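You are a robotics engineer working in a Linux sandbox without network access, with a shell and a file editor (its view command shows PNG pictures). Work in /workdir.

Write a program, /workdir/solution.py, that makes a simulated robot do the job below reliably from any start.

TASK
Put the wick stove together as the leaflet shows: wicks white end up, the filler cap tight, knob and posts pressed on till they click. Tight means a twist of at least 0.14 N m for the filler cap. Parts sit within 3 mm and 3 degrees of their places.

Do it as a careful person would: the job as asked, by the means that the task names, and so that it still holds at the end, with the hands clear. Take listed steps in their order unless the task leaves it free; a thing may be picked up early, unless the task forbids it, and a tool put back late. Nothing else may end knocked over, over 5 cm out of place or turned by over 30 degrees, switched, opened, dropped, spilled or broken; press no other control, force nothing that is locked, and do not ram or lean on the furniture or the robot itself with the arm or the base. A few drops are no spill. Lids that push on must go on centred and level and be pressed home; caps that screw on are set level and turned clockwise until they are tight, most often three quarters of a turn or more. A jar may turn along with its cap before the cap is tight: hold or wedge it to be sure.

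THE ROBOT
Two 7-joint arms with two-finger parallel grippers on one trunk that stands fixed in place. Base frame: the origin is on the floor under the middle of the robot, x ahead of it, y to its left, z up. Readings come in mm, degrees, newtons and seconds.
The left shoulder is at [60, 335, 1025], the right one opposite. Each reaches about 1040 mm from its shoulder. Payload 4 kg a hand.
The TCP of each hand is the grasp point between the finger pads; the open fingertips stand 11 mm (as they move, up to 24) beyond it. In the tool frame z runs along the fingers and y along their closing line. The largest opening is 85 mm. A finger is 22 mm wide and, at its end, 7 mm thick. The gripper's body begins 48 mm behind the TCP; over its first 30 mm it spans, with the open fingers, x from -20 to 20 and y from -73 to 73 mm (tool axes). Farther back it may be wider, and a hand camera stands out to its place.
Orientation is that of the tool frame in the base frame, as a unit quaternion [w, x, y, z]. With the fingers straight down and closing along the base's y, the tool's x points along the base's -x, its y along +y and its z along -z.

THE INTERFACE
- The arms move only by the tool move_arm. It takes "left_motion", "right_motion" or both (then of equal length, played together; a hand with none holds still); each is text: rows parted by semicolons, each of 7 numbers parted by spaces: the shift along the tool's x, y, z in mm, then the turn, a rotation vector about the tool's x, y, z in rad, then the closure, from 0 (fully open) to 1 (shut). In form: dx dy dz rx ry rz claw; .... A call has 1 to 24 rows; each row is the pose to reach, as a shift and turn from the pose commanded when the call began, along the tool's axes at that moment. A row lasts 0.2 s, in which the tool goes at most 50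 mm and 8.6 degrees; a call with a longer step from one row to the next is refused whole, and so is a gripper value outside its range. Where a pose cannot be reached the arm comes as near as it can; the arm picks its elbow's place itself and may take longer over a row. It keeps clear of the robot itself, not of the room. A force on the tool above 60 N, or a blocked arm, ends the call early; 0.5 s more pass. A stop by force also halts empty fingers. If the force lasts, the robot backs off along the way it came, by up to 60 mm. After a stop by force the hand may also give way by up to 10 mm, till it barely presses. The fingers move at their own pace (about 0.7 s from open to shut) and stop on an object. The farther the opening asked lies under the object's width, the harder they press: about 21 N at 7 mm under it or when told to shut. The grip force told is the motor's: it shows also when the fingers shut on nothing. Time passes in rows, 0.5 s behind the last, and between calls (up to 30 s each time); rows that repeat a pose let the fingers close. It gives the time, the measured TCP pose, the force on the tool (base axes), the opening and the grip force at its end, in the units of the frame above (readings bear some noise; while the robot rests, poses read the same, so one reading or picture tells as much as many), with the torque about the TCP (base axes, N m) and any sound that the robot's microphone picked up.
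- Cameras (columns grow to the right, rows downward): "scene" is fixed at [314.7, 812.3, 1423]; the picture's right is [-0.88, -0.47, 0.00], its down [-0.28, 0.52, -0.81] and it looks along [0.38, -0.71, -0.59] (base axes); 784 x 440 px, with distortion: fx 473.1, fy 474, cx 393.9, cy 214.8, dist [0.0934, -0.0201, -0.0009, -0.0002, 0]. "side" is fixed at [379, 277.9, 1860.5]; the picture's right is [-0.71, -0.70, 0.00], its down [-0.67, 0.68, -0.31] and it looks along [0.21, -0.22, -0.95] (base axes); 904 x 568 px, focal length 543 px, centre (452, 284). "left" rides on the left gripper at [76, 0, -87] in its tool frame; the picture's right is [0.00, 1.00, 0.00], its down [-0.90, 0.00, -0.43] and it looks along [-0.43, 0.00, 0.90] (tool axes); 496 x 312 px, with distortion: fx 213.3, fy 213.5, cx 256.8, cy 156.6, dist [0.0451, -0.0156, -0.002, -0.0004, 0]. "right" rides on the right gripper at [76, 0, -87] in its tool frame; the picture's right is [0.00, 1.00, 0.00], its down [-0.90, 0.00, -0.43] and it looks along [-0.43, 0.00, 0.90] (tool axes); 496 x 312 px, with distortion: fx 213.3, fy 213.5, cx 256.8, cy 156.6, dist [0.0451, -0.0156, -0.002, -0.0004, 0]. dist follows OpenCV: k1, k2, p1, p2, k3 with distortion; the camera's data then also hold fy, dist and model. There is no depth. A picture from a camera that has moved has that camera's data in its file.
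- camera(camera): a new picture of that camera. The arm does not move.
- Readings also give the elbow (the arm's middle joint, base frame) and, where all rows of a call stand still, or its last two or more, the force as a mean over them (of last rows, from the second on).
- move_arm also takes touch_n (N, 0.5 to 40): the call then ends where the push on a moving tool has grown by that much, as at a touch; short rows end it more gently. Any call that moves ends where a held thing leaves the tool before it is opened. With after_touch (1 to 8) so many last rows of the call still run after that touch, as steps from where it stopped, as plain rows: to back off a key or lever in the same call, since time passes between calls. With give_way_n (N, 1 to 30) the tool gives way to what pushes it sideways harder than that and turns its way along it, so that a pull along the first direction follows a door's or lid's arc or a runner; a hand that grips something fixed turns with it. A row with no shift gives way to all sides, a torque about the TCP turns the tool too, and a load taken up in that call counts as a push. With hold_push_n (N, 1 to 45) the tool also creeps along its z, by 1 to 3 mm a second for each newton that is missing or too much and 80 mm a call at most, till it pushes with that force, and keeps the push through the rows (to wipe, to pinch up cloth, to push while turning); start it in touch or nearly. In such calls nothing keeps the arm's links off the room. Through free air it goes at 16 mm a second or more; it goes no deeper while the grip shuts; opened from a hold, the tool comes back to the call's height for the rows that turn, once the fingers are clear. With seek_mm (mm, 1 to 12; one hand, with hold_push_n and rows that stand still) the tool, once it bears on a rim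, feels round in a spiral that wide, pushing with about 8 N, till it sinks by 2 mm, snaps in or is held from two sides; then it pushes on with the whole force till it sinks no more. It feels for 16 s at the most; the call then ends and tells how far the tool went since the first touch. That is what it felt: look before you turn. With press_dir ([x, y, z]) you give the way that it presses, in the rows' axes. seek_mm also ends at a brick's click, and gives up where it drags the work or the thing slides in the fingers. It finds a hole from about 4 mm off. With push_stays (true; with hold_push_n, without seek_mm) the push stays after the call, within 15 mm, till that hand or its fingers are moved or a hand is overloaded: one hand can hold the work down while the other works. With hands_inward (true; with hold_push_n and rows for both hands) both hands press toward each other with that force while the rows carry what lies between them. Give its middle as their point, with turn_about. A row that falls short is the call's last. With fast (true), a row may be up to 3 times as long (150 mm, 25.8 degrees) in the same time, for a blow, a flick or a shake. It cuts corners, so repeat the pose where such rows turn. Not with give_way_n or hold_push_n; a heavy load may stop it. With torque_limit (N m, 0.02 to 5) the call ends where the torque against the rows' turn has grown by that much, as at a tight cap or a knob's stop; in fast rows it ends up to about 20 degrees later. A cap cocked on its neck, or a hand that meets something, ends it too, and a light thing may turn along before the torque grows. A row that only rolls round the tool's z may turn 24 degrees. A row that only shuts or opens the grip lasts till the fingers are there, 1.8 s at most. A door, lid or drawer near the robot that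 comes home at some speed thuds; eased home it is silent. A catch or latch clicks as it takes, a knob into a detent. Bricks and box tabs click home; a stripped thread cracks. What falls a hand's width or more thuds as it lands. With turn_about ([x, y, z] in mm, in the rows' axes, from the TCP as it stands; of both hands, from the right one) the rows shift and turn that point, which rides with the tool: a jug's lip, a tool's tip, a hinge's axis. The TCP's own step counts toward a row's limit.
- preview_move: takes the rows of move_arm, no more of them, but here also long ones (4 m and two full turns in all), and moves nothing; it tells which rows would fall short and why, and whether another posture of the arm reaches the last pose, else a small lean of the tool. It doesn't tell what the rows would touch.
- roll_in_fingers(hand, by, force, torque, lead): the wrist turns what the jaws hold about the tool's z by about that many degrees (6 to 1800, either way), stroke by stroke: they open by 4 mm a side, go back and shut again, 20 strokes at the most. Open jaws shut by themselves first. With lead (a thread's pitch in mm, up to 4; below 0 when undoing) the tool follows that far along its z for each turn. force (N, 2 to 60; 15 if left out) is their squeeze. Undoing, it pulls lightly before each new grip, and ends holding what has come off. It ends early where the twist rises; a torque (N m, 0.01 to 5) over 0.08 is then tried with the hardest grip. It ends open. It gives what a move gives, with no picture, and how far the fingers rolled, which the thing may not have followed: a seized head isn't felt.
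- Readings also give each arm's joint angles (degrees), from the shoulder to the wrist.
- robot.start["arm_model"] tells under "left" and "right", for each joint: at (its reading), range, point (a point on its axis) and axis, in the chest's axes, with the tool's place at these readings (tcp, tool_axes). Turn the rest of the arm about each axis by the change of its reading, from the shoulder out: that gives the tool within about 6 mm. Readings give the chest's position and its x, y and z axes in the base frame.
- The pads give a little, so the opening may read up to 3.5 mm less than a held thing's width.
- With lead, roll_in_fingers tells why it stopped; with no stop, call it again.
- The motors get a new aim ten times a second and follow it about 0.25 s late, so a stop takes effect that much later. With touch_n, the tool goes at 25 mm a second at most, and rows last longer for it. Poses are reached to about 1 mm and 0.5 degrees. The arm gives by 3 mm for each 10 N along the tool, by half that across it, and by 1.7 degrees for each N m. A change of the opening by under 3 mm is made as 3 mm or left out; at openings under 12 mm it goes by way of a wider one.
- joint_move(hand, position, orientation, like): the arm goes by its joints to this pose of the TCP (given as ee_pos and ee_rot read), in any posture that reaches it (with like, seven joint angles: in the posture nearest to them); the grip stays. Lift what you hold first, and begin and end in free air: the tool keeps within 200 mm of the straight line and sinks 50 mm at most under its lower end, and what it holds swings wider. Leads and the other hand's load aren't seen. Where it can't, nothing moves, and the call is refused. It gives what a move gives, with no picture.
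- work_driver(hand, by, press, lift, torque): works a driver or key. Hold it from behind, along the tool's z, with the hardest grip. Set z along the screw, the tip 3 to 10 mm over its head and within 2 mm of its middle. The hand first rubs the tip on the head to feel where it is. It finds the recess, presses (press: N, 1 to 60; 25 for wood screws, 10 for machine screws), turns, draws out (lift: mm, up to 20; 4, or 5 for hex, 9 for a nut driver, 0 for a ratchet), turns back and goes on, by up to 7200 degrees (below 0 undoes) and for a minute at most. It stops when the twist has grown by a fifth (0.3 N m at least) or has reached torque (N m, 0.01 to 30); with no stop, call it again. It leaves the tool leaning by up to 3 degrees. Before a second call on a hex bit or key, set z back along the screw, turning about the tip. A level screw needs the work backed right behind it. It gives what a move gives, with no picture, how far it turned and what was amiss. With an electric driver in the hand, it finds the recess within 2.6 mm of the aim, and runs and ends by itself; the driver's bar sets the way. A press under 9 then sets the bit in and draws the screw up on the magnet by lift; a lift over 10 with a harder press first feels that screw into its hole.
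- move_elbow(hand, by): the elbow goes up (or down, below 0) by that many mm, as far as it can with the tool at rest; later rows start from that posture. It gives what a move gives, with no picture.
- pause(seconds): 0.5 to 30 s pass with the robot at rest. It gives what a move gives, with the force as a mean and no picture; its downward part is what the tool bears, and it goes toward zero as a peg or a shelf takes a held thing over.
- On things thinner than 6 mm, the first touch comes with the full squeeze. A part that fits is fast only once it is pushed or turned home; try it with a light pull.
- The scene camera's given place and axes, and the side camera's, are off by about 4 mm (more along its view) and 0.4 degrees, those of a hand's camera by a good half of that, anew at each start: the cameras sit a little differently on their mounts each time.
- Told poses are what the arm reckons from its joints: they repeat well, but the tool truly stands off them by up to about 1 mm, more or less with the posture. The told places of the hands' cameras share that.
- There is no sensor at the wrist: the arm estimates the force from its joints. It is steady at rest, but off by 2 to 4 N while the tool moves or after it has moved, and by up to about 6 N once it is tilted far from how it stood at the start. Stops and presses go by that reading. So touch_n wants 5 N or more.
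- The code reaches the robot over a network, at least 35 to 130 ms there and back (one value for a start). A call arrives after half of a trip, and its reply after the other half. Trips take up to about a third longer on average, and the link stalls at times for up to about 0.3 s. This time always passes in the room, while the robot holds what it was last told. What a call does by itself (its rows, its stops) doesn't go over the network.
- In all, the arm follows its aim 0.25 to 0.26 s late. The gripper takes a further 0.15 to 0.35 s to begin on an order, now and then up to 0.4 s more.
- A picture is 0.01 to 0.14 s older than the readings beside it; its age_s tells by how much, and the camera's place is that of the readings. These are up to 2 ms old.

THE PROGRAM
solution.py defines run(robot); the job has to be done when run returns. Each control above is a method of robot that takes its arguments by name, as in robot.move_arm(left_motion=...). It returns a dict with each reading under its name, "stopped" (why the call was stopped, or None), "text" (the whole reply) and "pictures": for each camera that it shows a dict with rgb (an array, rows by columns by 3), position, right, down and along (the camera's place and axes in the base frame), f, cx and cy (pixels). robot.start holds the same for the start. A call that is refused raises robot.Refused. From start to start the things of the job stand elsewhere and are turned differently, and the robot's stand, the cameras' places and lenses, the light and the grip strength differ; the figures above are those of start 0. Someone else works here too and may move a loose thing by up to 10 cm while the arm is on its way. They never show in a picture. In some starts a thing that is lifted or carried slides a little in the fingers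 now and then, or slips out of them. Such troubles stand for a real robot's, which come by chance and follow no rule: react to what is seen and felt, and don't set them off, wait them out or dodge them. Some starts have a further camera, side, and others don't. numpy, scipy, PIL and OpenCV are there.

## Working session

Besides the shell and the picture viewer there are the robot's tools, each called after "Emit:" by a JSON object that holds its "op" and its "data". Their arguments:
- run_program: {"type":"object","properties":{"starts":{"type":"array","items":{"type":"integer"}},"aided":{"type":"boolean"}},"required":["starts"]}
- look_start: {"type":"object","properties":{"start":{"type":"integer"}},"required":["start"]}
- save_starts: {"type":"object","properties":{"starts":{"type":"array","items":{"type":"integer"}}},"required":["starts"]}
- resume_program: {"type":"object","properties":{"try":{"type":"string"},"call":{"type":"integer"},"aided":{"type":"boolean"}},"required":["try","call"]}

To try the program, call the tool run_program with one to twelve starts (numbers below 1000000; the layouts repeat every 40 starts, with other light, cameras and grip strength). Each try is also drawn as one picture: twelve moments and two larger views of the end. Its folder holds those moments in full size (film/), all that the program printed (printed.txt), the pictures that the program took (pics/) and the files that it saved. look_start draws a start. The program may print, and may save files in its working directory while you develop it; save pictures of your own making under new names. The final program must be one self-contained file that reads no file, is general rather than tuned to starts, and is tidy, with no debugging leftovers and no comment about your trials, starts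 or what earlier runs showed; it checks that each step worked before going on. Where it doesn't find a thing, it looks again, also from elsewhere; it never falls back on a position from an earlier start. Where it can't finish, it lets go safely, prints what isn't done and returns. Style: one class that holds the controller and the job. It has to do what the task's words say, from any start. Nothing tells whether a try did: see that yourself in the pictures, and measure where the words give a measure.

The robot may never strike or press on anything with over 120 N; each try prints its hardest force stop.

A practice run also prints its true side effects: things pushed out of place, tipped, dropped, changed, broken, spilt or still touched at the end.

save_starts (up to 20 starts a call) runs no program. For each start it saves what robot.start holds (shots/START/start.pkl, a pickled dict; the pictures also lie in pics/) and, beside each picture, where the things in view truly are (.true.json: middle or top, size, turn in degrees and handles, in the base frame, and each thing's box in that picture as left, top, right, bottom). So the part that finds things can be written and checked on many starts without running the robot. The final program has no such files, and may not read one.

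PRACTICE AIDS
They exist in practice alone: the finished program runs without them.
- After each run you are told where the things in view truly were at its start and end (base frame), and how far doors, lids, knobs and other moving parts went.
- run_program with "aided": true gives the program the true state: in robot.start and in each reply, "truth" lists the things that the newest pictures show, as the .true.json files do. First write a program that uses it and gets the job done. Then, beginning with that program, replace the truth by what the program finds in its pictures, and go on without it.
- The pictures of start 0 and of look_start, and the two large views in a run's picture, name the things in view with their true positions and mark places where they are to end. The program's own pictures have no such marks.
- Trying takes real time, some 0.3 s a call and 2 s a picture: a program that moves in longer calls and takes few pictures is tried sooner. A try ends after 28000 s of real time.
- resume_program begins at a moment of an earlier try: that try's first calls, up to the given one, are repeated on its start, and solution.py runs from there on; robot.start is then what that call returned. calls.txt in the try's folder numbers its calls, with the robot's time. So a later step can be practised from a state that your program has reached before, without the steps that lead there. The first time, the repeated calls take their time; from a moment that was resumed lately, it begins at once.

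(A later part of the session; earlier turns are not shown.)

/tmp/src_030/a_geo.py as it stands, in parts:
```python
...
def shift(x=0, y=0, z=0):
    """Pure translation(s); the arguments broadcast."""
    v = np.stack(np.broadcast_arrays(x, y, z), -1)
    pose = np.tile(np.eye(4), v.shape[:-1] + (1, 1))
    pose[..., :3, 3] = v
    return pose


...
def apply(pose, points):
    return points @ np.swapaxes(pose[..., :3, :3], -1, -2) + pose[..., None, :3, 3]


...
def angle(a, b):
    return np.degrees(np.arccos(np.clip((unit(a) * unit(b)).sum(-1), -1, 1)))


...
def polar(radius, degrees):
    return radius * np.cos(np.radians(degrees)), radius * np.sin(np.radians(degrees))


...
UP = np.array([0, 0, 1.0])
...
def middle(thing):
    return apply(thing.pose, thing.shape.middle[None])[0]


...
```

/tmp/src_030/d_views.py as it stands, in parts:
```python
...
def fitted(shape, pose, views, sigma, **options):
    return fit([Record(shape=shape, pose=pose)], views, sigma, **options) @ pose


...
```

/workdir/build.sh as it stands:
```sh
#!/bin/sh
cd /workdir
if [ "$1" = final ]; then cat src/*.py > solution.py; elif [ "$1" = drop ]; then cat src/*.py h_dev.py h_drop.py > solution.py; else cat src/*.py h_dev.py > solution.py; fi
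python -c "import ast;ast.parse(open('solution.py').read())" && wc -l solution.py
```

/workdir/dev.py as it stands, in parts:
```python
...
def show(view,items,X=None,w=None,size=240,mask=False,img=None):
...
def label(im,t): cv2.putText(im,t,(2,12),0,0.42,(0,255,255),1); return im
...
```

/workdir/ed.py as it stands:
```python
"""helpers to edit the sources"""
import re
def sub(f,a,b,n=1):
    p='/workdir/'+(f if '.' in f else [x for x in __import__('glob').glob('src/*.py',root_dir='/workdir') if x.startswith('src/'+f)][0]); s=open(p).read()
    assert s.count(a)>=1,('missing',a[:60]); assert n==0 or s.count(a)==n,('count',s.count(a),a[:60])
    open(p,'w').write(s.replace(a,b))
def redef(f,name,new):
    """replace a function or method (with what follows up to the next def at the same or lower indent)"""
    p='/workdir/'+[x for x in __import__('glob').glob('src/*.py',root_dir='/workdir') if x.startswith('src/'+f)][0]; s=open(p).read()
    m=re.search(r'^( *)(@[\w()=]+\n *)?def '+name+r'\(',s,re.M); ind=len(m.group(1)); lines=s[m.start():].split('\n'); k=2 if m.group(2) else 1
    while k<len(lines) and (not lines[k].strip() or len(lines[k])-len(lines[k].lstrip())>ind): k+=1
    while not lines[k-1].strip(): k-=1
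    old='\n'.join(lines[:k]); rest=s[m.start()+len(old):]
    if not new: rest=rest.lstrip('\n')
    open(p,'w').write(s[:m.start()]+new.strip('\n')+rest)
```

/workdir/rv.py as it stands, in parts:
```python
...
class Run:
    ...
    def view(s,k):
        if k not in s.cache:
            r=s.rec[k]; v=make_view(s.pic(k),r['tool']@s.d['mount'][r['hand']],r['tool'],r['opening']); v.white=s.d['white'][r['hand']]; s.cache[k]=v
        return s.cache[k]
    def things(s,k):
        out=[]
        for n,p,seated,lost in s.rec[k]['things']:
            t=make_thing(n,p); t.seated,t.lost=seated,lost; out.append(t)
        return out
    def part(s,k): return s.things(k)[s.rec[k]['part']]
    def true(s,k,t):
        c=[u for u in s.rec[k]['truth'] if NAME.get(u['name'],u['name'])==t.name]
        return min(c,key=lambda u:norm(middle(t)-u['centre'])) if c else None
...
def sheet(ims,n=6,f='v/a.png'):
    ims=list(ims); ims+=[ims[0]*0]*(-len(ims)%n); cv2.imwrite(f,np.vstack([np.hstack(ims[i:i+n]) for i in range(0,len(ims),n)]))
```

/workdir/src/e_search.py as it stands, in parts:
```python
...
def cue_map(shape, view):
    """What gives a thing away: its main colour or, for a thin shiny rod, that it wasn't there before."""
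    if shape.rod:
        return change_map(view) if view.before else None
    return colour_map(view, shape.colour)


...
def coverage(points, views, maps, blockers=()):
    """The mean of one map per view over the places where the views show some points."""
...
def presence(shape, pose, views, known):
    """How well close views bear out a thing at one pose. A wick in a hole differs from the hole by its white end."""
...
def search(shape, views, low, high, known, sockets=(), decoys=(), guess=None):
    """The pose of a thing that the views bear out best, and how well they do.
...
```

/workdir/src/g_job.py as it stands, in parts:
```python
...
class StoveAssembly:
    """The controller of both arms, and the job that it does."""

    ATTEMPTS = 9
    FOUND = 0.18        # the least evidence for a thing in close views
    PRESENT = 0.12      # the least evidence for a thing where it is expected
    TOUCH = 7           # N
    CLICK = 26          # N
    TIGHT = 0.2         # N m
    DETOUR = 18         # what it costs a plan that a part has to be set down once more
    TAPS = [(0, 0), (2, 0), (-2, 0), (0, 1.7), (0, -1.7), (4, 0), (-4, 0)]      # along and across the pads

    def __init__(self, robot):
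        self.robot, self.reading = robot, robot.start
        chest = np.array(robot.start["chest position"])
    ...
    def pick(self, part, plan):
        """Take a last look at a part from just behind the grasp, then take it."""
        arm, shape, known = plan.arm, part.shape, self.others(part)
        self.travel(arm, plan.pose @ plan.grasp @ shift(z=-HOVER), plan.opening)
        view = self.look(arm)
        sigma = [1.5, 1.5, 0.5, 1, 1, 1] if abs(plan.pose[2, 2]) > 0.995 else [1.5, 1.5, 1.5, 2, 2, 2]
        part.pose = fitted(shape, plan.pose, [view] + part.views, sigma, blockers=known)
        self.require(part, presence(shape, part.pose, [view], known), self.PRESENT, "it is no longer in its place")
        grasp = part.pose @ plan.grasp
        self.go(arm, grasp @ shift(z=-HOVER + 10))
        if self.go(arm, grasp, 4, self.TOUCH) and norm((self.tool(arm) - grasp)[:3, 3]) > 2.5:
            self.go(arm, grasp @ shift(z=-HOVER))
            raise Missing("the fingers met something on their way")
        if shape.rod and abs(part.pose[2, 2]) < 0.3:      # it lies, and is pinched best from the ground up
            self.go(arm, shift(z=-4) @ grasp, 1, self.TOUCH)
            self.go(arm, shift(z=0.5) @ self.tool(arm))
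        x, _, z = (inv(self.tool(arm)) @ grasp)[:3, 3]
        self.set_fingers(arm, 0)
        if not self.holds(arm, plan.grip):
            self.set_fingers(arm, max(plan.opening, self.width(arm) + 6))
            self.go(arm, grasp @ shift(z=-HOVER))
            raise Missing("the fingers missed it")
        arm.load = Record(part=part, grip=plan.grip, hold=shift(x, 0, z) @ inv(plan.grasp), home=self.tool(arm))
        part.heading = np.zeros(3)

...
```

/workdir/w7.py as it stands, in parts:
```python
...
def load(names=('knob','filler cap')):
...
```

Emit:
{"op": "run_program", "data": {"starts": [155,156,157,158,159,160,161,162], "aided": true}}

```text
start 155: the program ran to its end; ended at 1354 s after 631 calls; force stops 0; side effects: none; picture: runs/032_start155/film.png
truly, at the start (base frame, mm): stove wick middle [484.0, 420.0, 774.0], turned -90.0 degrees; stove wick middle [484.0, 384.0, 774.0], turned -90.0 degrees; stove wick middle [484.0, 348.0, 774.0], turned -90.0 degrees; stove wick middle [484.0, 312.0, 774.0], turned -90.0 degrees; stove wick middle [524.0, 420.0, 774.0], turned -90.0 degrees; stove wick middle [524.0, 384.0, 774.0], turned -90.0 degrees; stove wick middle [524.0, 348.0, 774.0], turned -90.0 degrees; stove wick middle [524.0, 312.0, 774.0], turned -90.0 degrees; inner chimney middle [470.0, -131.0, 784.0], turned 148.0 degrees; outer chimney middle [734.0, -70.0, 787.0], turned -90.0 degrees; heat shield middle [719.0, -215.0, 794.0], turned -90.0 degrees; flame spreader middle [524.0, -235.0, 755.0], turned 127.0 degrees; pan support middle [691.0, 452.0, 752.0], turned -106.0 degrees; filler cap middle [517.0, 520.0, 750.0], turned 79.0 degrees; wick knob middle [573.0, -63.0, 750.0], turned -38.0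 degrees; support post middle [604.0, -180.0, 824.0], turned -90.0 degrees
truly, at the end (base frame, mm): stove wick middle [700.0, 116.0, 836.0], turned -53.0 degrees; stove wick middle [650.0, 95.0, 836.0], turned -113.0 degrees; stove wick middle [629.0, 145.0, 836.0], turned 28.0 degrees; stove wick middle [679.0, 166.0, 836.0], turned -129.0 degrees; stove wick middle [679.0, 95.0, 836.0], turned -82.0 degrees; stove wick middle [629.0, 116.0, 836.0], turned 122.0 degrees; stove wick middle [650.0, 166.0, 836.0], turned -103.0 degrees; stove wick middle [700.0, 145.0, 836.0], turned 6.0 degrees; inner chimney middle [665.0, 130.0, 891.0], turned -130.0 degrees; outer chimney middle [665.0, 130.0, 894.0], turned -3.0 degrees; heat shield middle [664.0, 131.0, 901.0], turned -5.0 degrees; flame spreader middle [665.0, 130.0, 940.0], turned 164.0 degrees; pan support middle [665.0, 130.0, 969.0], turned 150.0 degrees; filler cap middle [616.0, 213.0, 834.0], turned 46.0 degrees; wick knob middle [616.0, 47.0, 839.0], turned -22.0 degrees; support post middle [709.0, 208.0, 887.0], turned 6.0 degrees
The stove is put together.

start 156: the program ran to its end; ended at 1395 s after 640 calls; force stops 0; side effects: none; picture: runs/032_start156/film.png
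truly, at the start (base frame, mm): stove wick middle [534.0, 420.0, 774.0], turned -90.0 degrees; stove wick middle [534.0, 384.0, 774.0], turned -90.0 degrees; stove wick middle [534.0, 348.0, 774.0], turned -90.0 degrees; stove wick middle [534.0, 312.0, 774.0], turned -90.0 degrees; stove wick middle [574.0, 420.0, 774.0], turned -90.0 degrees; stove wick middle [574.0, 384.0, 774.0], turned -90.0 degrees; stove wick middle [574.0, 348.0, 774.0], turned -90.0 degrees; stove wick middle [574.0, 312.0, 774.0], turned -90.0 degrees; inner chimney middle [640.0, -60.0, 784.0], turned -166.0 degrees; outer chimney middle [784.0, -70.0, 787.0], turned -90.0 degrees; heat shield middle [769.0, -215.0, 794.0], turned -90.0 degrees; flame spreader middle [550.0, -147.0, 755.0], turned -143.0 degrees; pan support middle [783.0, 466.0, 752.0], turned 179.0 degrees; filler cap middle [507.0, 554.0, 750.0], turned 154.0 degrees; wick knob middle [544.0, 27.0, 750.0], turned 22.0 degrees; support post middle [654.0, -180.0, 824.0], turned -90.0 degrees
truly, at the end (base frame, mm): stove wick middle [749.0, 115.0, 836.0], turned -168.0 degrees; stove wick middle [700.0, 95.0, 836.0], turned -172.0 degrees; stove wick middle [680.0, 144.0, 836.0], turned 6.0 degrees; stove wick middle [729.0, 165.0, 836.0], turned -54.0 degrees; stove wick middle [729.0, 95.0, 836.0], turned 176.0 degrees; stove wick middle [680.0, 116.0, 836.0], turned 175.0 degrees; stove wick middle [700.0, 165.0, 836.0], turned -44.0 degrees; stove wick middle [750.0, 144.0, 836.0], turned -19.0 degrees; inner chimney middle [714.0, 130.0, 891.0], turned -145.0 degrees; outer chimney middle [715.0, 130.0, 894.0], turned -44.0 degrees; heat shield middle [715.0, 131.0, 901.0], turned -16.0 degrees; flame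 spreader middle [714.0, 131.0, 940.0], turned -71.0 degrees; pan support middle [715.0, 131.0, 969.0], turned 150.0 degrees; filler cap middle [667.0, 213.0, 834.0], turned 51.0 degrees; wick knob middle [666.0, 47.0, 839.0], turned 135.0 degrees; support post middle [760.0, 208.0, 887.0], turned -167.0 degrees
The stove is put together.

start 157: the program ran to its end; ended at 1371 s after 627 calls; force stops 0; side effects: none; picture: runs/032_start157/film.png
truly, at the start (base frame, mm): stove wick middle [384.0, 220.0, 774.0], turned -90.0 degrees; stove wick middle [384.0, 184.0, 774.0], turned -90.0 degrees; stove wick middle [384.0, 148.0, 774.0], turned -90.0 degrees; stove wick middle [384.0, 112.0, 774.0], turned -90.0 degrees; stove wick middle [424.0, 220.0, 774.0], turned -90.0 degrees; stove wick middle [424.0, 184.0, 774.0], turned -90.0 degrees; stove wick middle [424.0, 148.0, 774.0], turned -90.0 degrees; stove wick middle [424.0, 112.0, 774.0], turned -90.0 degrees; inner chimney middle [354.0, -6.0, 784.0], turned -144.0 degrees; outer chimney middle [687.0, -261.0, 787.0], turned 10.0 degrees; heat shield middle [619.0, -415.0, 794.0], turned -90.0 degrees; flame spreader middle [384.0, -135.0, 755.0], turned -71.0 degrees; pan support middle [579.0, 205.0, 752.0], turned -90.0 degrees; filler cap middle [444.0, 372.0, 744.0], turned 25.0 degrees; wick knob middle [549.0, -319.0, 750.0], turned -51.0 degrees; support post middle [504.0, -380.0, 824.0], turned -90.0 degrees
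truly, at the end (base frame, mm): stove wick middle [599.0, -85.0, 836.0], turned 147.0 degrees; stove wick middle [550.0, -105.0, 836.0], turned -128.0 degrees; stove wick middle [529.0, -56.0, 836.0], turned -130.0 degrees; stove wick middle [579.0, -35.0, 836.0], turned -131.0 degrees; stove wick middle [579.0, -105.0, 836.0], turned -99.0 degrees; stove wick middle [529.0, -85.0, 836.0], turned -128.0 degrees; stove wick middle [549.0, -35.0, 836.0], turned -140.0 degrees; stove wick middle [599.0, -56.0, 836.0], turned -126.0 degrees; inner chimney middle [565.0, -70.0, 891.0], turned 180.0 degrees; outer chimney middle [564.0, -70.0, 894.0], turned 78.0 degrees; heat shield middle [564.0, -70.0, 901.0], turned -65.0 degrees; flame spreader middle [565.0, -70.0, 940.0], turned -68.0 degrees; pan support middle [564.0, -70.0, 969.0], turned -90.0 degrees; filler cap middle [516.0, 13.0, 834.0], turned -142.0 degrees; wick knob middle [516.0, -153.0, 839.0], turned 14.0 degrees; support post middle [609.0, 8.0, 887.0], turned 37.0 degrees
post: it is no longer in its place.
The stove is put together.

start 158: the program ran to its end; ended at 1769 s after 755 calls; force stops 0; side effects: none; picture: runs/032_start158/film.png
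truly, at the start (base frame, mm): stove wick middle [434.0, 420.0, 774.0], turned -90.0 degrees; stove wick middle [434.0, 384.0, 774.0], turned -90.0 degrees; stove wick middle [434.0, 348.0, 774.0], turned -90.0 degrees; stove wick middle [434.0, 312.0, 774.0], turned -90.0 degrees; stove wick middle [474.0, 420.0, 774.0], turned -90.0 degrees; stove wick middle [474.0, 384.0, 774.0], turned -90.0 degrees; stove wick middle [474.0, 348.0, 774.0], turned -90.0 degrees; stove wick middle [474.0, 312.0, 774.0], turned -90.0 degrees; inner chimney middle [533.0, -126.0, 784.0], turned -74.0 degrees; outer chimney middle [686.0, -54.0, 787.0], turned -94.0 degrees; heat shield middle [669.0, -215.0, 794.0], turned -90.0 degrees; flame spreader middle [424.0, -257.0, 755.0], turned -155.0 degrees; pan support middle [682.0, 391.0, 752.0], turned -172.0 degrees; filler cap middle [370.0, 590.0, 738.0], turned -104.0 degrees; wick knob middle [521.0, -45.0, 750.0], turned 169.0 degrees; support post middle [554.0, -180.0, 824.0], turned -90.0 degrees
truly, at the end (base frame, mm): stove wick middle [650.0, 116.0, 836.0], turned -8.0 degrees; stove wick middle [600.0, 95.0, 836.0], turned 115.0 degrees; stove wick middle [579.0, 145.0, 836.0], turned -33.0 degrees; stove wick middle [629.0, 165.0, 836.0], turned -125.0 degrees; stove wick middle [629.0, 95.0, 836.0], turned -143.0 degrees; stove wick middle [579.0, 115.0, 836.0], turned -142.0 degrees; stove wick middle [600.0, 165.0, 836.0], turned -144.0 degrees; stove wick middle [650.0, 145.0, 836.0], turned 174.0 degrees; inner chimney middle [615.0, 130.0, 891.0], turned -52.0 degrees; outer chimney middle [615.0, 130.0, 894.0], turned -91.0 degrees; heat shield middle [614.0, 131.0, 901.0], turned 16.0 degrees;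 flame spreader middle [615.0, 131.0, 940.0], turned -144.0 degrees; pan support middle [614.0, 131.0, 969.0], turned 150.0 degrees; filler cap middle [566.0, 213.0, 834.0], turned -11.0 degrees; wick knob middle [566.0, 47.0, 839.0], turned 139.0 degrees; support post middle [659.0, 208.0, 887.0], turned 23.0 degrees
filler cap: it is no longer in its place.
filler cap: it is no longer in its place.
post: it is no longer in its place.
The stove is put together.

start 159: the program ran to its end; ended at 1564 s after 707 calls; force stops 0; side effects: none; picture: runs/032_start159/film.png
truly, at the start (base frame, mm): stove wick middle [484.0, 270.0, 774.0], turned -90.0 degrees; stove wick middle [484.0, 234.0, 774.0], turned -90.0 degrees; stove wick middle [484.0, 198.0, 774.0], turned -90.0 degrees; stove wick middle [484.0, 162.0, 774.0], turned -90.0 degrees; stove wick middle [524.0, 270.0, 774.0], turned -90.0 degrees; stove wick middle [524.0, 234.0, 774.0], turned -90.0 degrees; stove wick middle [524.0, 198.0, 774.0], turned -90.0 degrees; stove wick middle [524.0, 162.0, 774.0], turned -90.0 degrees; inner chimney middle [445.0, -8.0, 784.0], turned -20.0 degrees; outer chimney middle [790.0, -279.0, 787.0], turned -2.0 degrees; heat shield middle [710.0, -466.0, 793.0], turned -10.0 degrees; flame spreader middle [445.0, -416.0, 755.0], turned 119.0 degrees; pan support middle [681.0, 303.0, 752.0], turned -179.0 degrees; filler cap middle [473.0, 424.0, 744.0], turned -71.0 degrees; wick knob middle [493.0, -264.0, 750.0], turned 91.0 degrees; support post middle [604.0, -330.0, 824.0], turned -90.0 degrees
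truly, at the end (base frame, mm): stove wick middle [700.0, -35.0, 836.0], turned -50.0 degrees; stove wick middle [649.0, -55.0, 836.0], turned -132.0 degrees; stove wick middle [629.0, -6.0, 836.0], turned 177.0 degrees; stove wick middle [679.0, 15.0, 836.0], turned -176.0 degrees; stove wick middle [679.0, -55.0, 836.0], turned -37.0 degrees; stove wick middle [629.0, -35.0, 836.0], turned -72.0 degrees; stove wick middle [649.0, 15.0, 836.0], turned -165.0 degrees; stove wick middle [699.0, -5.0, 836.0], turned -143.0 degrees; inner chimney middle [664.0, -20.0, 891.0], turned 49.0 degrees; outer chimney middle [663.0, -20.0, 894.0], turned 24.0 degrees; heat shield middle [664.0, -20.0, 901.0], turned 64.0 degrees; flame spreader middle [664.0, -20.0, 940.0], turned -46.0 degrees; pan support middle [664.0, -20.0, 969.0], turned 150.0 degrees; filler cap middle [616.0, 63.0, 834.0], turned 128.0 degrees; wick knob middle [616.0, -103.0, 839.0], turned 138.0 degrees; support post middle [709.0, 58.0, 887.0], turned 83.0 degrees
post: it slipped out of the fingers.
The stove is put together.

start 160: the program ran to its end; ended at 1420 s after 663 calls; force stops 0; side effects: none; picture: runs/032_start160/film.png
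truly, at the start (base frame, mm): stove wick middle [584.0, 320.0, 774.0], turned -90.0 degrees; stove wick middle [584.0, 284.0, 774.0], turned -90.0 degrees; stove wick middle [584.0, 248.0, 774.0], turned -90.0 degrees; stove wick middle [584.0, 212.0, 774.0], turned -90.0 degrees; stove wick middle [624.0, 320.0, 774.0], turned -90.0 degrees; stove wick middle [624.0, 284.0, 774.0], turned -90.0 degrees; stove wick middle [624.0, 248.0, 774.0], turned -90.0 degrees; stove wick middle [624.0, 212.0, 774.0], turned -90.0 degrees; inner chimney middle [584.0, -399.0, 784.0], turned -105.0 degrees; outer chimney middle [728.0, -184.0, 787.0], turned 177.0 degrees; heat shield middle [817.0, -372.0, 794.0], turned 87.0 degrees; flame spreader middle [556.0, -149.0, 755.0], turned -112.0 degrees; pan support middle [791.0, 339.0, 752.0], turned -153.0 degrees; filler cap middle [583.0, 414.0, 750.0], turned 127.0 degrees; wick knob middle [593.0, 25.0, 750.0], turned 54.0 degrees; support post middle [704.0, -280.0, 824.0], turned -90.0 degrees
truly, at the end (base frame, mm): stove wick middle [730.0, 16.0, 836.0], turned -144.0 degrees; stove wick middle [800.0, 45.0, 836.0], turned -144.0 degrees; inner chimney middle [765.0, 30.0, 891.0], turned -13.0 degrees; outer chimney middle [764.0, 31.0, 894.0], turned -111.0 degrees; heat shield middle [765.0, 30.0, 901.0], turned 73.0 degrees; flame spreader middle [766.0, 30.0, 940.0], turned -41.0 degrees; pan support middle [765.0, 31.0, 969.0], turned 150.0 degrees; filler cap middle [716.0, 113.0, 834.0], turned 23.0 degrees; wick knob middle [717.0, -53.0, 839.0], turned 99.0 degrees; support post middle [809.0, 109.0, 887.0], turned 10.0 degrees; support post middle [675.0, 30.0, 887.0], turned -35.0 degrees; support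 post middle [810.0, -47.0, 887.0], turned -80.0 degrees; dish brush middle [150.0, -648.0, 930.0], turned 180.0 degrees
heat shield: it doesn't sit on its seat.
The stove is put together.

start 161: the program ran to its end; ended at 1343 s after 619 calls; force stops 0; side effects: none; picture: runs/032_start161/film.png
truly, at the start (base frame, mm): stove wick middle [434.0, 270.0, 774.0], turned -90.0 degrees; stove wick middle [434.0, 234.0, 774.0], turned -90.0 degrees; stove wick middle [434.0, 198.0, 774.0], turned -90.0 degrees; stove wick middle [434.0, 162.0, 774.0], turned -90.0 degrees; stove wick middle [474.0, 270.0, 774.0], turned -90.0 degrees; stove wick middle [474.0, 234.0, 774.0], turned -90.0 degrees; stove wick middle [474.0, 198.0, 774.0], turned -90.0 degrees; stove wick middle [474.0, 162.0, 774.0], turned -90.0 degrees; inner chimney middle [446.0, -44.0, 784.0], turned 94.0 degrees; outer chimney middle [621.0, -219.0, 787.0], turned 115.0 degrees; heat shield middle [649.0, -398.0, 794.0], turned 12.0 degrees; flame spreader middle [492.0, -446.0, 755.0], turned 140.0 degrees; pan support middle [668.0, 243.0, 752.0], turned 111.0 degrees; filler cap middle [404.0, 408.0, 750.0], turned -47.0 degrees; wick knob middle [456.0, 52.0, 750.0], turned -168.0 degrees; support post middle [554.0, -330.0, 824.0], turned -90.0 degrees
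truly, at the end (base frame, mm): stove wick middle [649.0, -34.0, 836.0], turned -144.0 degrees; stove wick middle [600.0, -55.0, 836.0], turned -96.0 degrees; stove wick middle [579.0, -5.0, 836.0], turned 178.0 degrees; stove wick middle [629.0, 15.0, 836.0], turned -134.0 degrees; stove wick middle [629.0, -55.0, 836.0], turned -53.0 degrees; stove wick middle [579.0, -34.0, 836.0], turned -111.0 degrees; stove wick middle [599.0, 15.0, 836.0], turned 131.0 degrees; stove wick middle [649.0, -5.0, 836.0], turned 172.0 degrees; inner chimney middle [614.0, -19.0, 891.0], turned 136.0 degrees; outer chimney middle [614.0, -19.0, 894.0], turned 21.0 degrees; heat shield middle [615.0, -20.0, 901.0], turned 19.0 degrees; flame spreader middle [615.0, -19.0, 940.0], turned -125.0 degrees; pan support middle [614.0, -19.0, 969.0], turned 150.0 degrees; filler cap middle [566.0, 64.0, 834.0], turned -137.0 degrees; wick knob middle [566.0, -103.0, 839.0], turned 117.0 degrees; support post middle [659.0, 58.0, 887.0], turned 27.0 degrees
The stove is put together.

start 162: the program ran to its end; ended at 1643 s after 749 calls; force stops 0; side effects: none; picture: runs/032_start162/film.png
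truly, at the start (base frame, mm): stove wick middle [384.0, 420.0, 774.0], turned -90.0 degrees; stove wick middle [384.0, 384.0, 774.0], turned -90.0 degrees; stove wick middle [384.0, 348.0, 774.0], turned -90.0 degrees; stove wick middle [384.0, 312.0, 774.0], turned -90.0 degrees; stove wick middle [424.0, 420.0, 774.0], turned -90.0 degrees; stove wick middle [424.0, 384.0, 774.0], turned -90.0 degrees; stove wick middle [424.0, 348.0, 774.0], turned -90.0 degrees; stove wick middle [424.0, 312.0, 774.0], turned -90.0 degrees; inner chimney middle [434.0, -331.0, 778.0], turned 12.0 degrees; outer chimney middle [659.0, -65.0, 787.0], turned -175.0 degrees; heat shield middle [619.0, -215.0, 794.0], turned -90.0 degrees; flame spreader middle [504.0, -69.0, 755.0], turned 54.0 degrees; pan support middle [643.0, 434.0, 752.0], turned -175.0 degrees; filler cap middle [459.0, 574.0, 744.0], turned 8.0 degrees; wick knob middle [417.0, 194.0, 750.0], turned 5.0 degrees; support post middle [504.0, -180.0, 824.0], turned -90.0 degrees
truly, at the end (base frame, mm): stove wick middle [599.0, 115.0, 836.0], turned 159.0 degrees; stove wick middle [550.0, 95.0, 836.0], turned 168.0 degrees; stove wick middle [529.0, 145.0, 836.0], turned -142.0 degrees; stove wick middle [579.0, 166.0, 836.0], turned -13.0 degrees; stove wick middle [578.0, 95.0, 836.0], turned -144.0 degrees; stove wick middle [529.0, 115.0, 836.0], turned -159.0 degrees; stove wick middle [550.0, 166.0, 836.0], turned 35.0 degrees; stove wick middle [599.0, 145.0, 836.0], turned 16.0 degrees; inner chimney middle [565.0, 130.0, 891.0], turned 146.0 degrees; outer chimney middle [564.0, 130.0, 894.0], turned -120.0 degrees; heat shield middle [565.0, 131.0, 901.0], turned -140.0 degrees; flame spreader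 middle [565.0, 130.0, 940.0], turned 1.0 degrees; pan support middle [564.0, 131.0, 969.0], turned 30.0 degrees; filler cap middle [516.0, 214.0, 834.0], turned -160.0 degrees; wick knob middle [516.0, 47.0, 839.0], turned -78.0 degrees; support post middle [609.0, 208.0, 887.0], turned -137.0 degrees
filler cap: it is no longer in its place.
filler cap: it is no longer in its place.
post: it is no longer in its place.
post: it is no longer in its place.
The stove is put together.
```

```bash
cd /workdir; for s in 158 162 160 157 159; do echo == $s; grep -B2 -A3 "TROUBLE" runs/032_start$s/log.txt | cut -c1-140; done
```

```text
== 158
78/22  plan_fitting filler cap none
78/22   plan_aside left c5.9 o46 pitch120 at[-17.7   4.7   4.8] to[-154.3 -134.3   15. ] drop0 cpu27
82/23 TROUBLE bring>lay_aside>pick it is no longer in its place {'ev': 0.1, 's': 0.39}
119/35  locate filler cap [-244.4  460.1   -3.8] T180 {'ev': 0.1, 's': 0.35} err[-0.2 -0.2 -0.3] T180/180 cpu37
119/35  plan_fitting filler cap none
119/35   plan_aside left c5.9 o46 pitch120 at[12.9 12.9  4.8] to[-154.3 -134.3   15. ] drop0 cpu24
123/36 TROUBLE bring>lay_aside>pick it is no longer in its place {'ev': 0.08, 's': 0.35}
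159/48  locate filler cap [-243.9  460.1   -3.9] T180 {'ev': 0.08, 's': 0.38} err[-0.   0.  -0.4] T180/180 cpu39
159/48  plan_fitting filler cap none
159/48   plan_aside left c5.9 o46 pitch120 at[17.7 -4.7  4.8] to[-154.3 -134.3   15. ] drop0 cpu27
--
629/151 locate post rack [ -59.9 -350.5   82.2] T0 {'ev': 0.21, 's': 0.39} 
649/159  plan_fitting post left c1.1 w12/28 pitch15 at[  1.9   1.9 147.8] drop0
653/160 TROUBLE bring>pick it is no longer in its place {'ev': 0.12, 's': 0.39}
661/162   find_in_holes True {'ev': 0.38, 's': 0.39}
661/162  locate post [ -60.1 -309.8   82.2] T0 {'ev': 0.38, 's': 0.39} err[-0.3  0.1 -0.3] T0/0
661/162  plan_fitting post left c0.8 w12/28 pitch15 at[ -0.7  -2.5 147.8] drop0
== 162
82/22  locate filler cap [-104.5  445.4    3.7] T27 {'ev': 0.5, 's': 0.37} err[ 0.6 -0.1  0.6] T27/27 cpu7
82/22  plan_fitting filler cap left c0.7 w30/46 pitch0 at[ 0.   0.  25.4] drop0
86/23 TROUBLE bring>pick it is no longer in its place {'ev': 0.09, 's': 0.37}
123/35  locate filler cap [-104.6  445.4    3.8] T26 {'ev': 0.09, 's': 0.33} err[0.5 0.1 0.6] T26/27 cpu40
123/35  plan_fitting filler cap left c0.7 w30/46 pitch0 at[-0.   0.  25.4] drop0
127/36 TROUBLE bring>pick it is no longer in its place {'ev': 0.1, 's': 0.33}
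163/48  locate filler cap [-104.9  445.4    3.5] T26 {'ev': 0.1, 's': 0.36} err[ 0.2 -0.1  0.4] T26/27 cpu36
163/48  plan_fitting filler cap left c0.7 w30/46 pitch0 at[-0.   0.  25.4] drop0
170/49  pick ev0.11 moved[ 0.  -0.1 -0.1] w29.9 f32.6 err[ 0.4 -0.1  0.4] T26/27
--
619/148 locate post rack [ -60.2 -349.1   82. ] T0 {'ev': 0.25, 's': 0.38} 
639/156  plan_fitting post left c1.2 w12/28 pitch15 at[  2.5   0.7 147.8] drop0
643/157 TROUBLE bring>pick it is no longer in its place {'ev': 0.08, 's': 0.38}
651/159   find_in_holes True {'ev': 0.38, 's': 0.38}
651/159  locate post [ -61.  -309.2   82.1] T0 {'ev': 0.38, 's': 0.38} err[-0.7 -0.6 -1. ] T0/0
651/159  plan_fitting post left c0.9 w12/28 pitch15 at[ -0.7  -2.5 147.8] drop0
--
691/167  confirm ev0.22 misfit0.21 err[-135.1  -79.4   -2.1] T1/0
691/167  plan_fitting post right c0.9 w12/28 pitch15 at[  2.3   1.3 147.8] drop0
695/168 TROUBLE bring>pick it is no longer in its place {'ev': 0.06, 's': 0.38}
700/170   find_in_holes True {'ev': 0.03, 's': 0.38}
700/170  locate post [ -60.  -390.    82.2] T1 {'ev': 0.03, 's': 0.38} err[-104.7 -469.5  -63.9] T1/0
700/170  plan_fitting post right c1.0 w12/28 pitch15 at[ -2.5   0.7 147.8] drop0
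== 160
529/116  confirm ev0.26 misfit1.00 err[-1.9  1.2 -1.4] T1/0
537/118  inspect {'ev': 0.26, 's': 0.45} misfit0.50 err[-2.6  1.1 -0.7] T1/0
537/118 TROUBLE secure it doesn't sit on its seat {'ev': 0.26, 's': 0.45}
545/120  locate heat shield [ -0.4  -0.6 157.1] T2 {'ev': 0.26, 's': 0.46} err[-2.1  1.3 -0.6] T2/0
549/122 locate post rack [ -59.3 -350.3   82. ] T0 {'ev': 0.26, 's': 0.36} 
569/130  plan_fitting post right c3.5 w12/28 pitch45 at[  3.1 -11.7 161.2] drop0
== 157
508/120 locate post rack [ -59.6 -350.3   82.2] T0 {'ev': 0.24, 's': 0.36} 
528/128  plan_fitting post right c0.8 w12/28 pitch15 at[  1.9   1.9 147.8] drop0
530/129 TROUBLE bring>pick it is no longer in its place {'ev': 0.11, 's': 0.36}
535/131   find_in_holes True {'ev': 0.35, 's': 0.36}
535/131  locate post [ -59.2 -310.3   82.2] T0 {'ev': 0.35, 's': 0.36} err[ 0.  -0.3  0.2] T0/0
535/131  plan_fitting post right c0.8 w12/28 pitch15 at[  1.9   1.9 147.8] drop0
== 159
590/137  pick ev0.17 moved[-0.3 -0.2 -0.4] w12.0 f29.1 err[-105.1 -469.1  -61.1] T0/0
592/137    ! ['stopped in row 7 (right hand): the held thing left the tool']
592/137 TROUBLE bring>insert>travel it slipped out of the fingers {'ev': 0.17, 's': 0.33}
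592/137   find_in_holes False {'ev': 0.17, 's': 0.33}
616/147  locate post [  44.1 -230.8    6. ] T90 {'ev': 0.17, 's': 0.89} err[  -1.3 -310.9 -136.8] T90/0 cpu33
616/147  plan_fitting post none
```

```bash
cd /workdir; cat > a3.py <<'E'
from rv import *
import sys
out=[]
for d in sorted(glob.glob('runs/0*/rec.pkl')):
    tag=d.split('/')[1]
    if int(tag[:3])<26: continue
    try: R=Run(tag)
    except Exception as e: continue
    for k,r in R.rec.items():
        if r['why'][-1]!='pick' or not r['truth']: continue
        T=R.things(k); t=T[r['part']]; known=[u for u in T if u is not t and not u.lost]
        if t.name=='wick' and k%3: continue
        v=R.view(k); R.cache.clear()
        sigma = [1.5, 1.5, 0.5, 1, 1, 1] if abs(t.pose[2, 2]) > 0.995 else [1.5, 1.5, 1.5, 2, 2, 2]
        pose=fitted(t.shape,t.pose,[v],[0.7]*6,blockers=known)
        u=R.true(k,t); P=apply(t.pose,t.shape.points); m=(P.min(0)+P.max(0))/2
        err=norm(m-u['centre']) if u else -1
        cue=coverage(apply(pose,t.shape.spots),[v],[cue_map(t.shape,v)],known) if not t.shape.rod else 0
        ev=presence(t.shape,pose,[v],known)
        # the same beside it
        side=shift(*(25*np.array([*polar(1,np.arange(0,360,45)),np.zeros(8)])))@pose
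        off=[presence(t.shape,fitted(t.shape,p,[v],[0.7]*6,blockers=known),[v],known) for p in side[::2]] if t.shape.radius<30 or t.shape.rod else [0]
        out.append((t.name,tag,k,float(ev),float(cue),float(err),float(angle(t.pose[:3,2],UP)),[round(float(o),2) for o in off]))
pickle.dump(out,open('/tmp/picks.pkl','wb'))
E
time python a3.py; python - <<'E'
import pickle,numpy as np
out=pickle.load(open('/tmp/picks.pkl','rb'))
for n in sorted({o[0] for o in out}):
    O=[o for o in out if o[0]==n]
    good=[o for o in O if 0<=o[5]<6 or (n=='post' and o[6]<3)]; bad=[o for o in O if o not in good]
    print(n,len(good),'ev pct',np.percentile([o[3] for o in good],[0,2,10,50]).round(2),'cue',np.percentile([o[4] for o in good],[0,2,10,50]).round(2),'off',np.percentile([x for o in good for x in o[7]],[50,90,98,100]).round(2))
    print('   low',[(o[1][4:].replace('start',''),o[2],round(o[3],2),round(o[4],2)) for o in sorted(good,key=lambda o:o[3])[:5]])
    if n!='post': print('   moved',[(round(o[3],2),round(o[4],2),round(o[5])) for o in bad])
E
```

```text
filler cap 55 ev pct [0.08 0.08 0.1  0.22] cue [0.05 0.08 0.19 0.64] off [0.   0.02 0.06 0.14]
   low [('162', 23, 0.08, 0.08), ('149', 23, 0.08, 0.05), ('162', 36, 0.09, 0.11), ('158', 36, 0.09, 0.2), ('159', 23, 0.1, 0.27)]
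   moved []
flame spreader 50 ev pct [0.18 0.21 0.24 0.35] cue [0.63 0.64 0.65 0.7 ] off [0. 0. 0. 0.]
   low [('140', 169, 0.18, 0.67), ('136', 113, 0.22, 0.63), ('136', 124, 0.22, 0.65), ('121', 185, 0.23, 0.68), ('57', 97, 0.24, 0.67)]
   moved []
heat shield 51 ev pct [0.2  0.22 0.24 0.27] cue [0.23 0.39 0.42 0.47] off [0. 0. 0. 0.]
   low [('132', 169, 0.2, 0.23), ('117', 50, 0.22, 0.46), ('54', 113, 0.22, 0.42), ('50', 113, 0.23, 0.43), ('148', 113, 0.24, 0.39)]
   moved []
inner chimney 57 ev pct [0.1  0.2  0.26 0.32] cue [0.5  0.52 0.55 0.65] off [0. 0. 0. 0.]
   low [('46', 89, 0.1, 0.61), ('140', 150, 0.2, 0.56), ('132', 123, 0.24, 0.6), ('90', 45, 0.25, 0.52), ('140', 139, 0.26, 0.52)]
   moved []
knob 60 ev pct [0.18 0.26 0.38 0.52] cue [0.12 0.43 0.64 0.71] off [0.01 0.02 0.04 0.06]
   low [('85', 15, 0.18, 0.12), ('125', 15, 0.25, 0.41), ('140', 15, 0.33, 0.68), ('57', 15, 0.34, 0.64), ('148', 15, 0.36, 0.54)]
   moved []
outer chimney 54 ev pct [0.16 0.18 0.2  0.25] cue [0.31 0.32 0.4  0.5 ] off [0. 0. 0. 0.]
   low [('140', 177, 0.16, 0.35), ('151', 105, 0.18, 0.45), ('160', 105, 0.18, 0.42), ('140', 188, 0.18, 0.47), ('156', 105, 0.2, 0.31)]
   moved [(0.01, 0.15, 70)]
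pan support 34 ev pct [0.3  0.31 0.32 0.36] cue [0.48 0.5  0.56 0.61] off [0. 0. 0. 0.]
   low [('58', 145, 0.3, 0.52), ('61', 143, 0.31, 0.58), ('121', 373, 0.32, 0.56), ('121', 362, 0.32, 0.56), ('104', 154, 0.32, 0.54)]
   moved [(0.01, 0.21, 55)]
post 181 ev pct [0.03 0.12 0.15 0.22] cue [0. 0. 0. 0.] off [0.04 0.14 0.28 0.42]
   low [('57', 235, 0.03, 0.0), ('57', 189, 0.03, 0.0), ('57', 212, 0.04, 0.0), ('128', 79, 0.12, 0.0), ('125', 246, 0.12, 0.0)]
wick 212 ev pct [0.19 0.22 0.32 0.43] cue [0. 0. 0. 0.] off [0.01 0.05 0.16 0.36]
   low [('121', 78, 0.19, 0.0), ('50', 45, 0.19, 0.0), ('125', 96, 0.2, 0.0), ('61', 57, 0.21, 0.0), ('157', 69, 0.22, 0.0)]
   moved [(0.21, 0.0, 18)]
real	1m56.523s
user	1m53.451s
sys	0m2.238s
```

```bash
cd /workdir; cat > a1.py <<'E'
from rv import *
ims=[]
for tag,ks in [('032_start162',(23,22,21)),('031_start149',(23,22,21)),('032_start158',(36,35,34)),('032_start159',(23,22,21)),('032_start162',(157,168)),('032_start157',(129,)),('032_start158',(160,)),('030_start128',(53,)),('030_start90',(77,))]:
    R=Run(tag)
    for k in ks:
        t=R.part(k); ims.append(label(show(R.view(k),[(t.shape,t.pose)]*(t.name=='post'),middle(t),90 if t.name!='post' else 160,260),f"{tag[-3:]} {k} {R.rec[k]['why'][-1]}"))
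sheet(ims,6)
E
python a1.py; python - <<'E'
import glob,re,collections,numpy as np
D=collections.defaultdict(list)
for f in sorted(glob.glob('runs/*/log.txt')):
    if int(f[5:8])<26: continue
    cur=None
    for l in open(f):
        m=re.search(r'plan_fitting (\w+( chimney| shield| support| spreader| cap)?)',l)
        if m: cur=m.group(1)
        m=re.search(r'confirm ev([\d.]+)',l) or re.search(r"confirm it can't be seen on its seat \{'ev': ([\d.]+)",l)
        if m: D[cur].append(float(m.group(1)))
for n,v in D.items(): print(n,len(v),np.sort(v)[:8],np.median(v))
E
```

```text
knob 43 [0.34 0.34 0.35 0.35 0.38 0.4  0.44 0.44] 0.5
filler cap 78 [0.16 0.18 0.18 0.19 0.19 0.19 0.19 0.19] 0.21
wick 272 [0.1  0.11 0.11 0.12 0.13 0.14 0.14 0.15] 0.23
inner chimney 48 [0.18 0.18 0.21 0.22 0.22 0.22 0.23 0.23] 0.28
flame spreader 39 [0.19 0.2  0.21 0.22 0.23 0.24 0.24 0.24] 0.28
outer chimney 48 [0.16 0.16 0.17 0.17 0.18 0.18 0.19 0.19] 0.23
heat shield 47 [0.18 0.2  0.2  0.21 0.22 0.22 0.22 0.22] 0.24
post 131 [0.   0.02 0.03 0.03 0.03 0.04 0.05 0.06] 0.22
pan support 31 [0.28 0.28 0.28 0.28 0.28 0.28 0.29 0.29] 0.3
```

View /workdir/v/a.png

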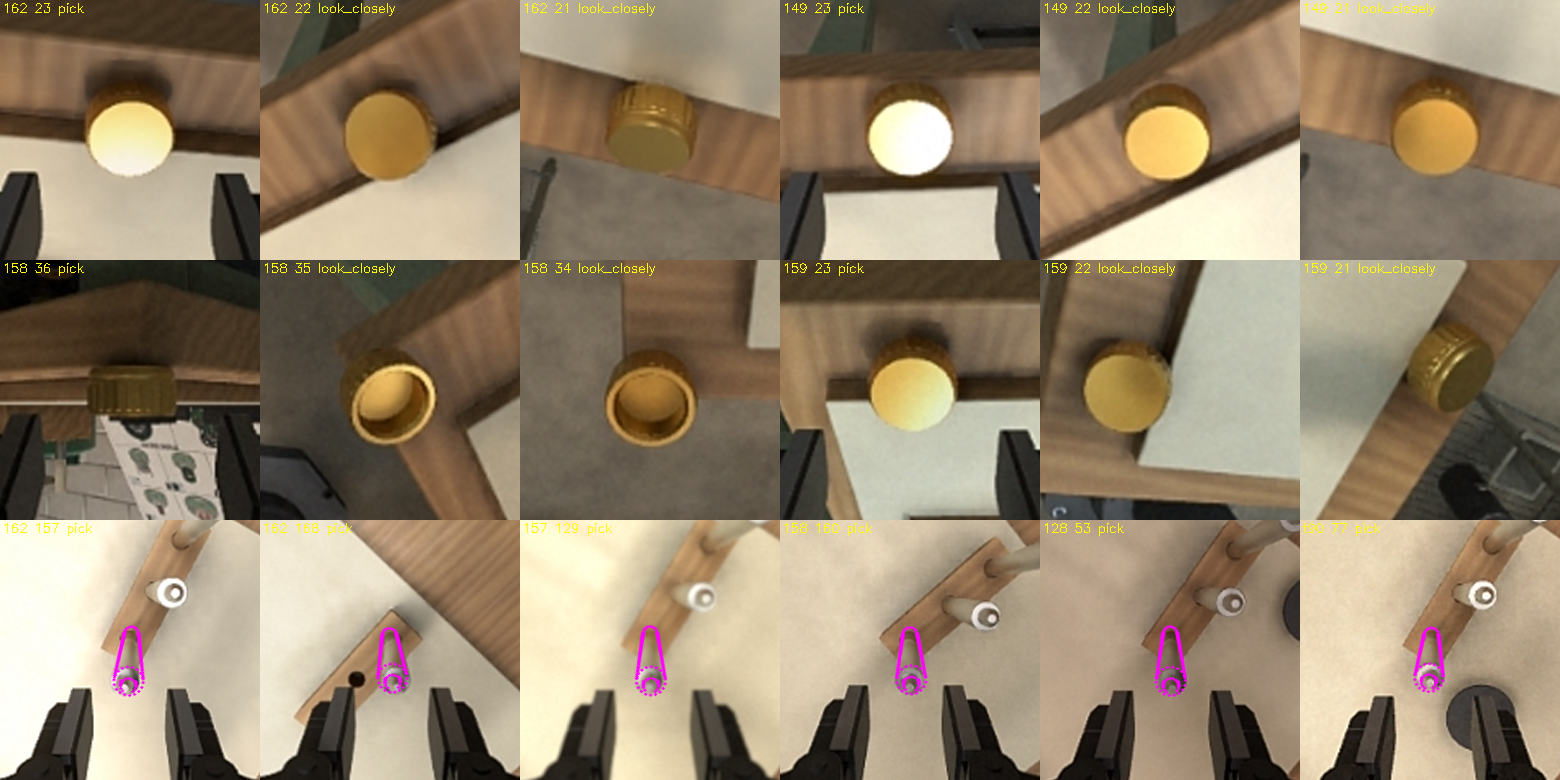

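```bash
cd /workdir; cat > a4.py <<'E'
from rv import *
for tag,k in [('032_start162',157),('032_start162',168),('032_start157',129),('032_start158',160),('030_start128',53),('030_start90',77)]:
    R=Run(tag); T=R.things(k); t=T[R.rec[k]['part']]; known=[u for u in T if u is not t and not u.lost]
    ks=[j for j in range(k,0,-1) if j in R.rec and R.rec[j]['why'][-1]=='look_closely' and R.part(j).name=='post rack'][:2]
    V=[R.view(j) for j in ks]; v=R.view(k)
    for vs in ([v],[v]+V,V):
        p=fitted(t.shape,t.pose,vs,[1.5,1.5,.5,1,1,1],blockers=known)
        print(tag,k,len(vs),'foot',(p-t.pose)[:3,3],'top',(apply(p,UP[None]*155)-apply(t.pose,UP[None]*155))[0],round(presence(t.shape,p,[v],known),2),round(presence(t.shape,t.pose,[v],known),2))
E
python a4.py
```

```text
032_start162 157 1 foot [ 1.92  0.52 -0.03] top [ 0.96  0.33 -0.03] 0.17 0.08
032_start162 157 3 foot [ 0.32 -0.19  0.  ] top [-0.57  0.17 -0.  ] 0.07 0.08
032_start162 157 2 foot [-0.1  -0.17  0.04] top [-0.45  0.17  0.04] 0.08 0.08
032_start162 168 1 foot [-1.47 -1.21  0.01] top [-2.14 -0.12  0.  ] 0.2 0.05
032_start162 168 3 foot [ 0.53 -0.32  0.2 ] top [-0.2   0.01  0.19] 0.05 0.05
032_start162 168 2 foot [ 0.23 -0.41 -0.03] top [ 0.33  0.05 -0.03] 0.05 0.05
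032_start157 129 1 foot [ 0.3   0.34 -0.05] top [ 1.04  0.02 -0.05] 0.13 0.09
032_start157 129 3 foot [-0.   -0.35 -0.17] top [ 0.28 -0.15 -0.17] 0.12 0.09
032_start157 129 2 foot [-0.11 -0.21 -0.18] top [-0.21 -0.3  -0.18] 0.09 0.09
032_start158 160 1 foot [ 0.37  1.07 -0.01] top [ 0.18  0.55 -0.01] 0.16 0.12
032_start158 160 3 foot [ 0.55 -0.04  0.09] top [ 0.23 -0.14  0.09] 0.12 0.12
032_start158 160 2 foot [ 0.59 -0.01  0.09] top [-0.37 -0.07  0.09] 0.1 0.12
030_start128 53 1 foot [-0.32 -0.24 -0.04] top [-0.36 -0.04 -0.04] 0.15 0.14
030_start128 53 3 foot [ 2.28  1.62 -0.11] top [ 0.98  1.01 -0.12] 0.03 0.14
030_start128 53 2 foot [ 2.    1.54 -0.02] top [ 1.4   1.16 -0.02] 0.04 0.14
030_start90 77 1 foot [-1.1  -0.69 -0.02] top [ 0.12 -1.02 -0.03] 0.14 0.1
030_start90 77 3 foot [ 0.56  0.31 -0.07] top [-0.27 -0.09 -0.08] 0.12 0.1
030_start90 77 2 foot [0.62 0.3  0.03] top [-0.11 -0.02  0.02] 0.11 0.1
```

```bash
cd /workdir; cat > e1.py <<'E'
from ed import *
sub('g_', '''    PRESENT = 0.12      # the least evidence for a thing where it is expected
''', '''    PRESENT = 0.12      # the least evidence for a part on the seat where it was put
    UNMOVED = 0.06      # the least evidence for a part where it has just been found
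''')
sub('g_', '''known), self.PRESENT, "it is no longer in its place")''', '''known), self.UNMOVED, "it is no longer in its place")''')
E
python e1.py; ./build.sh
```

```text
1845 solution.py
```

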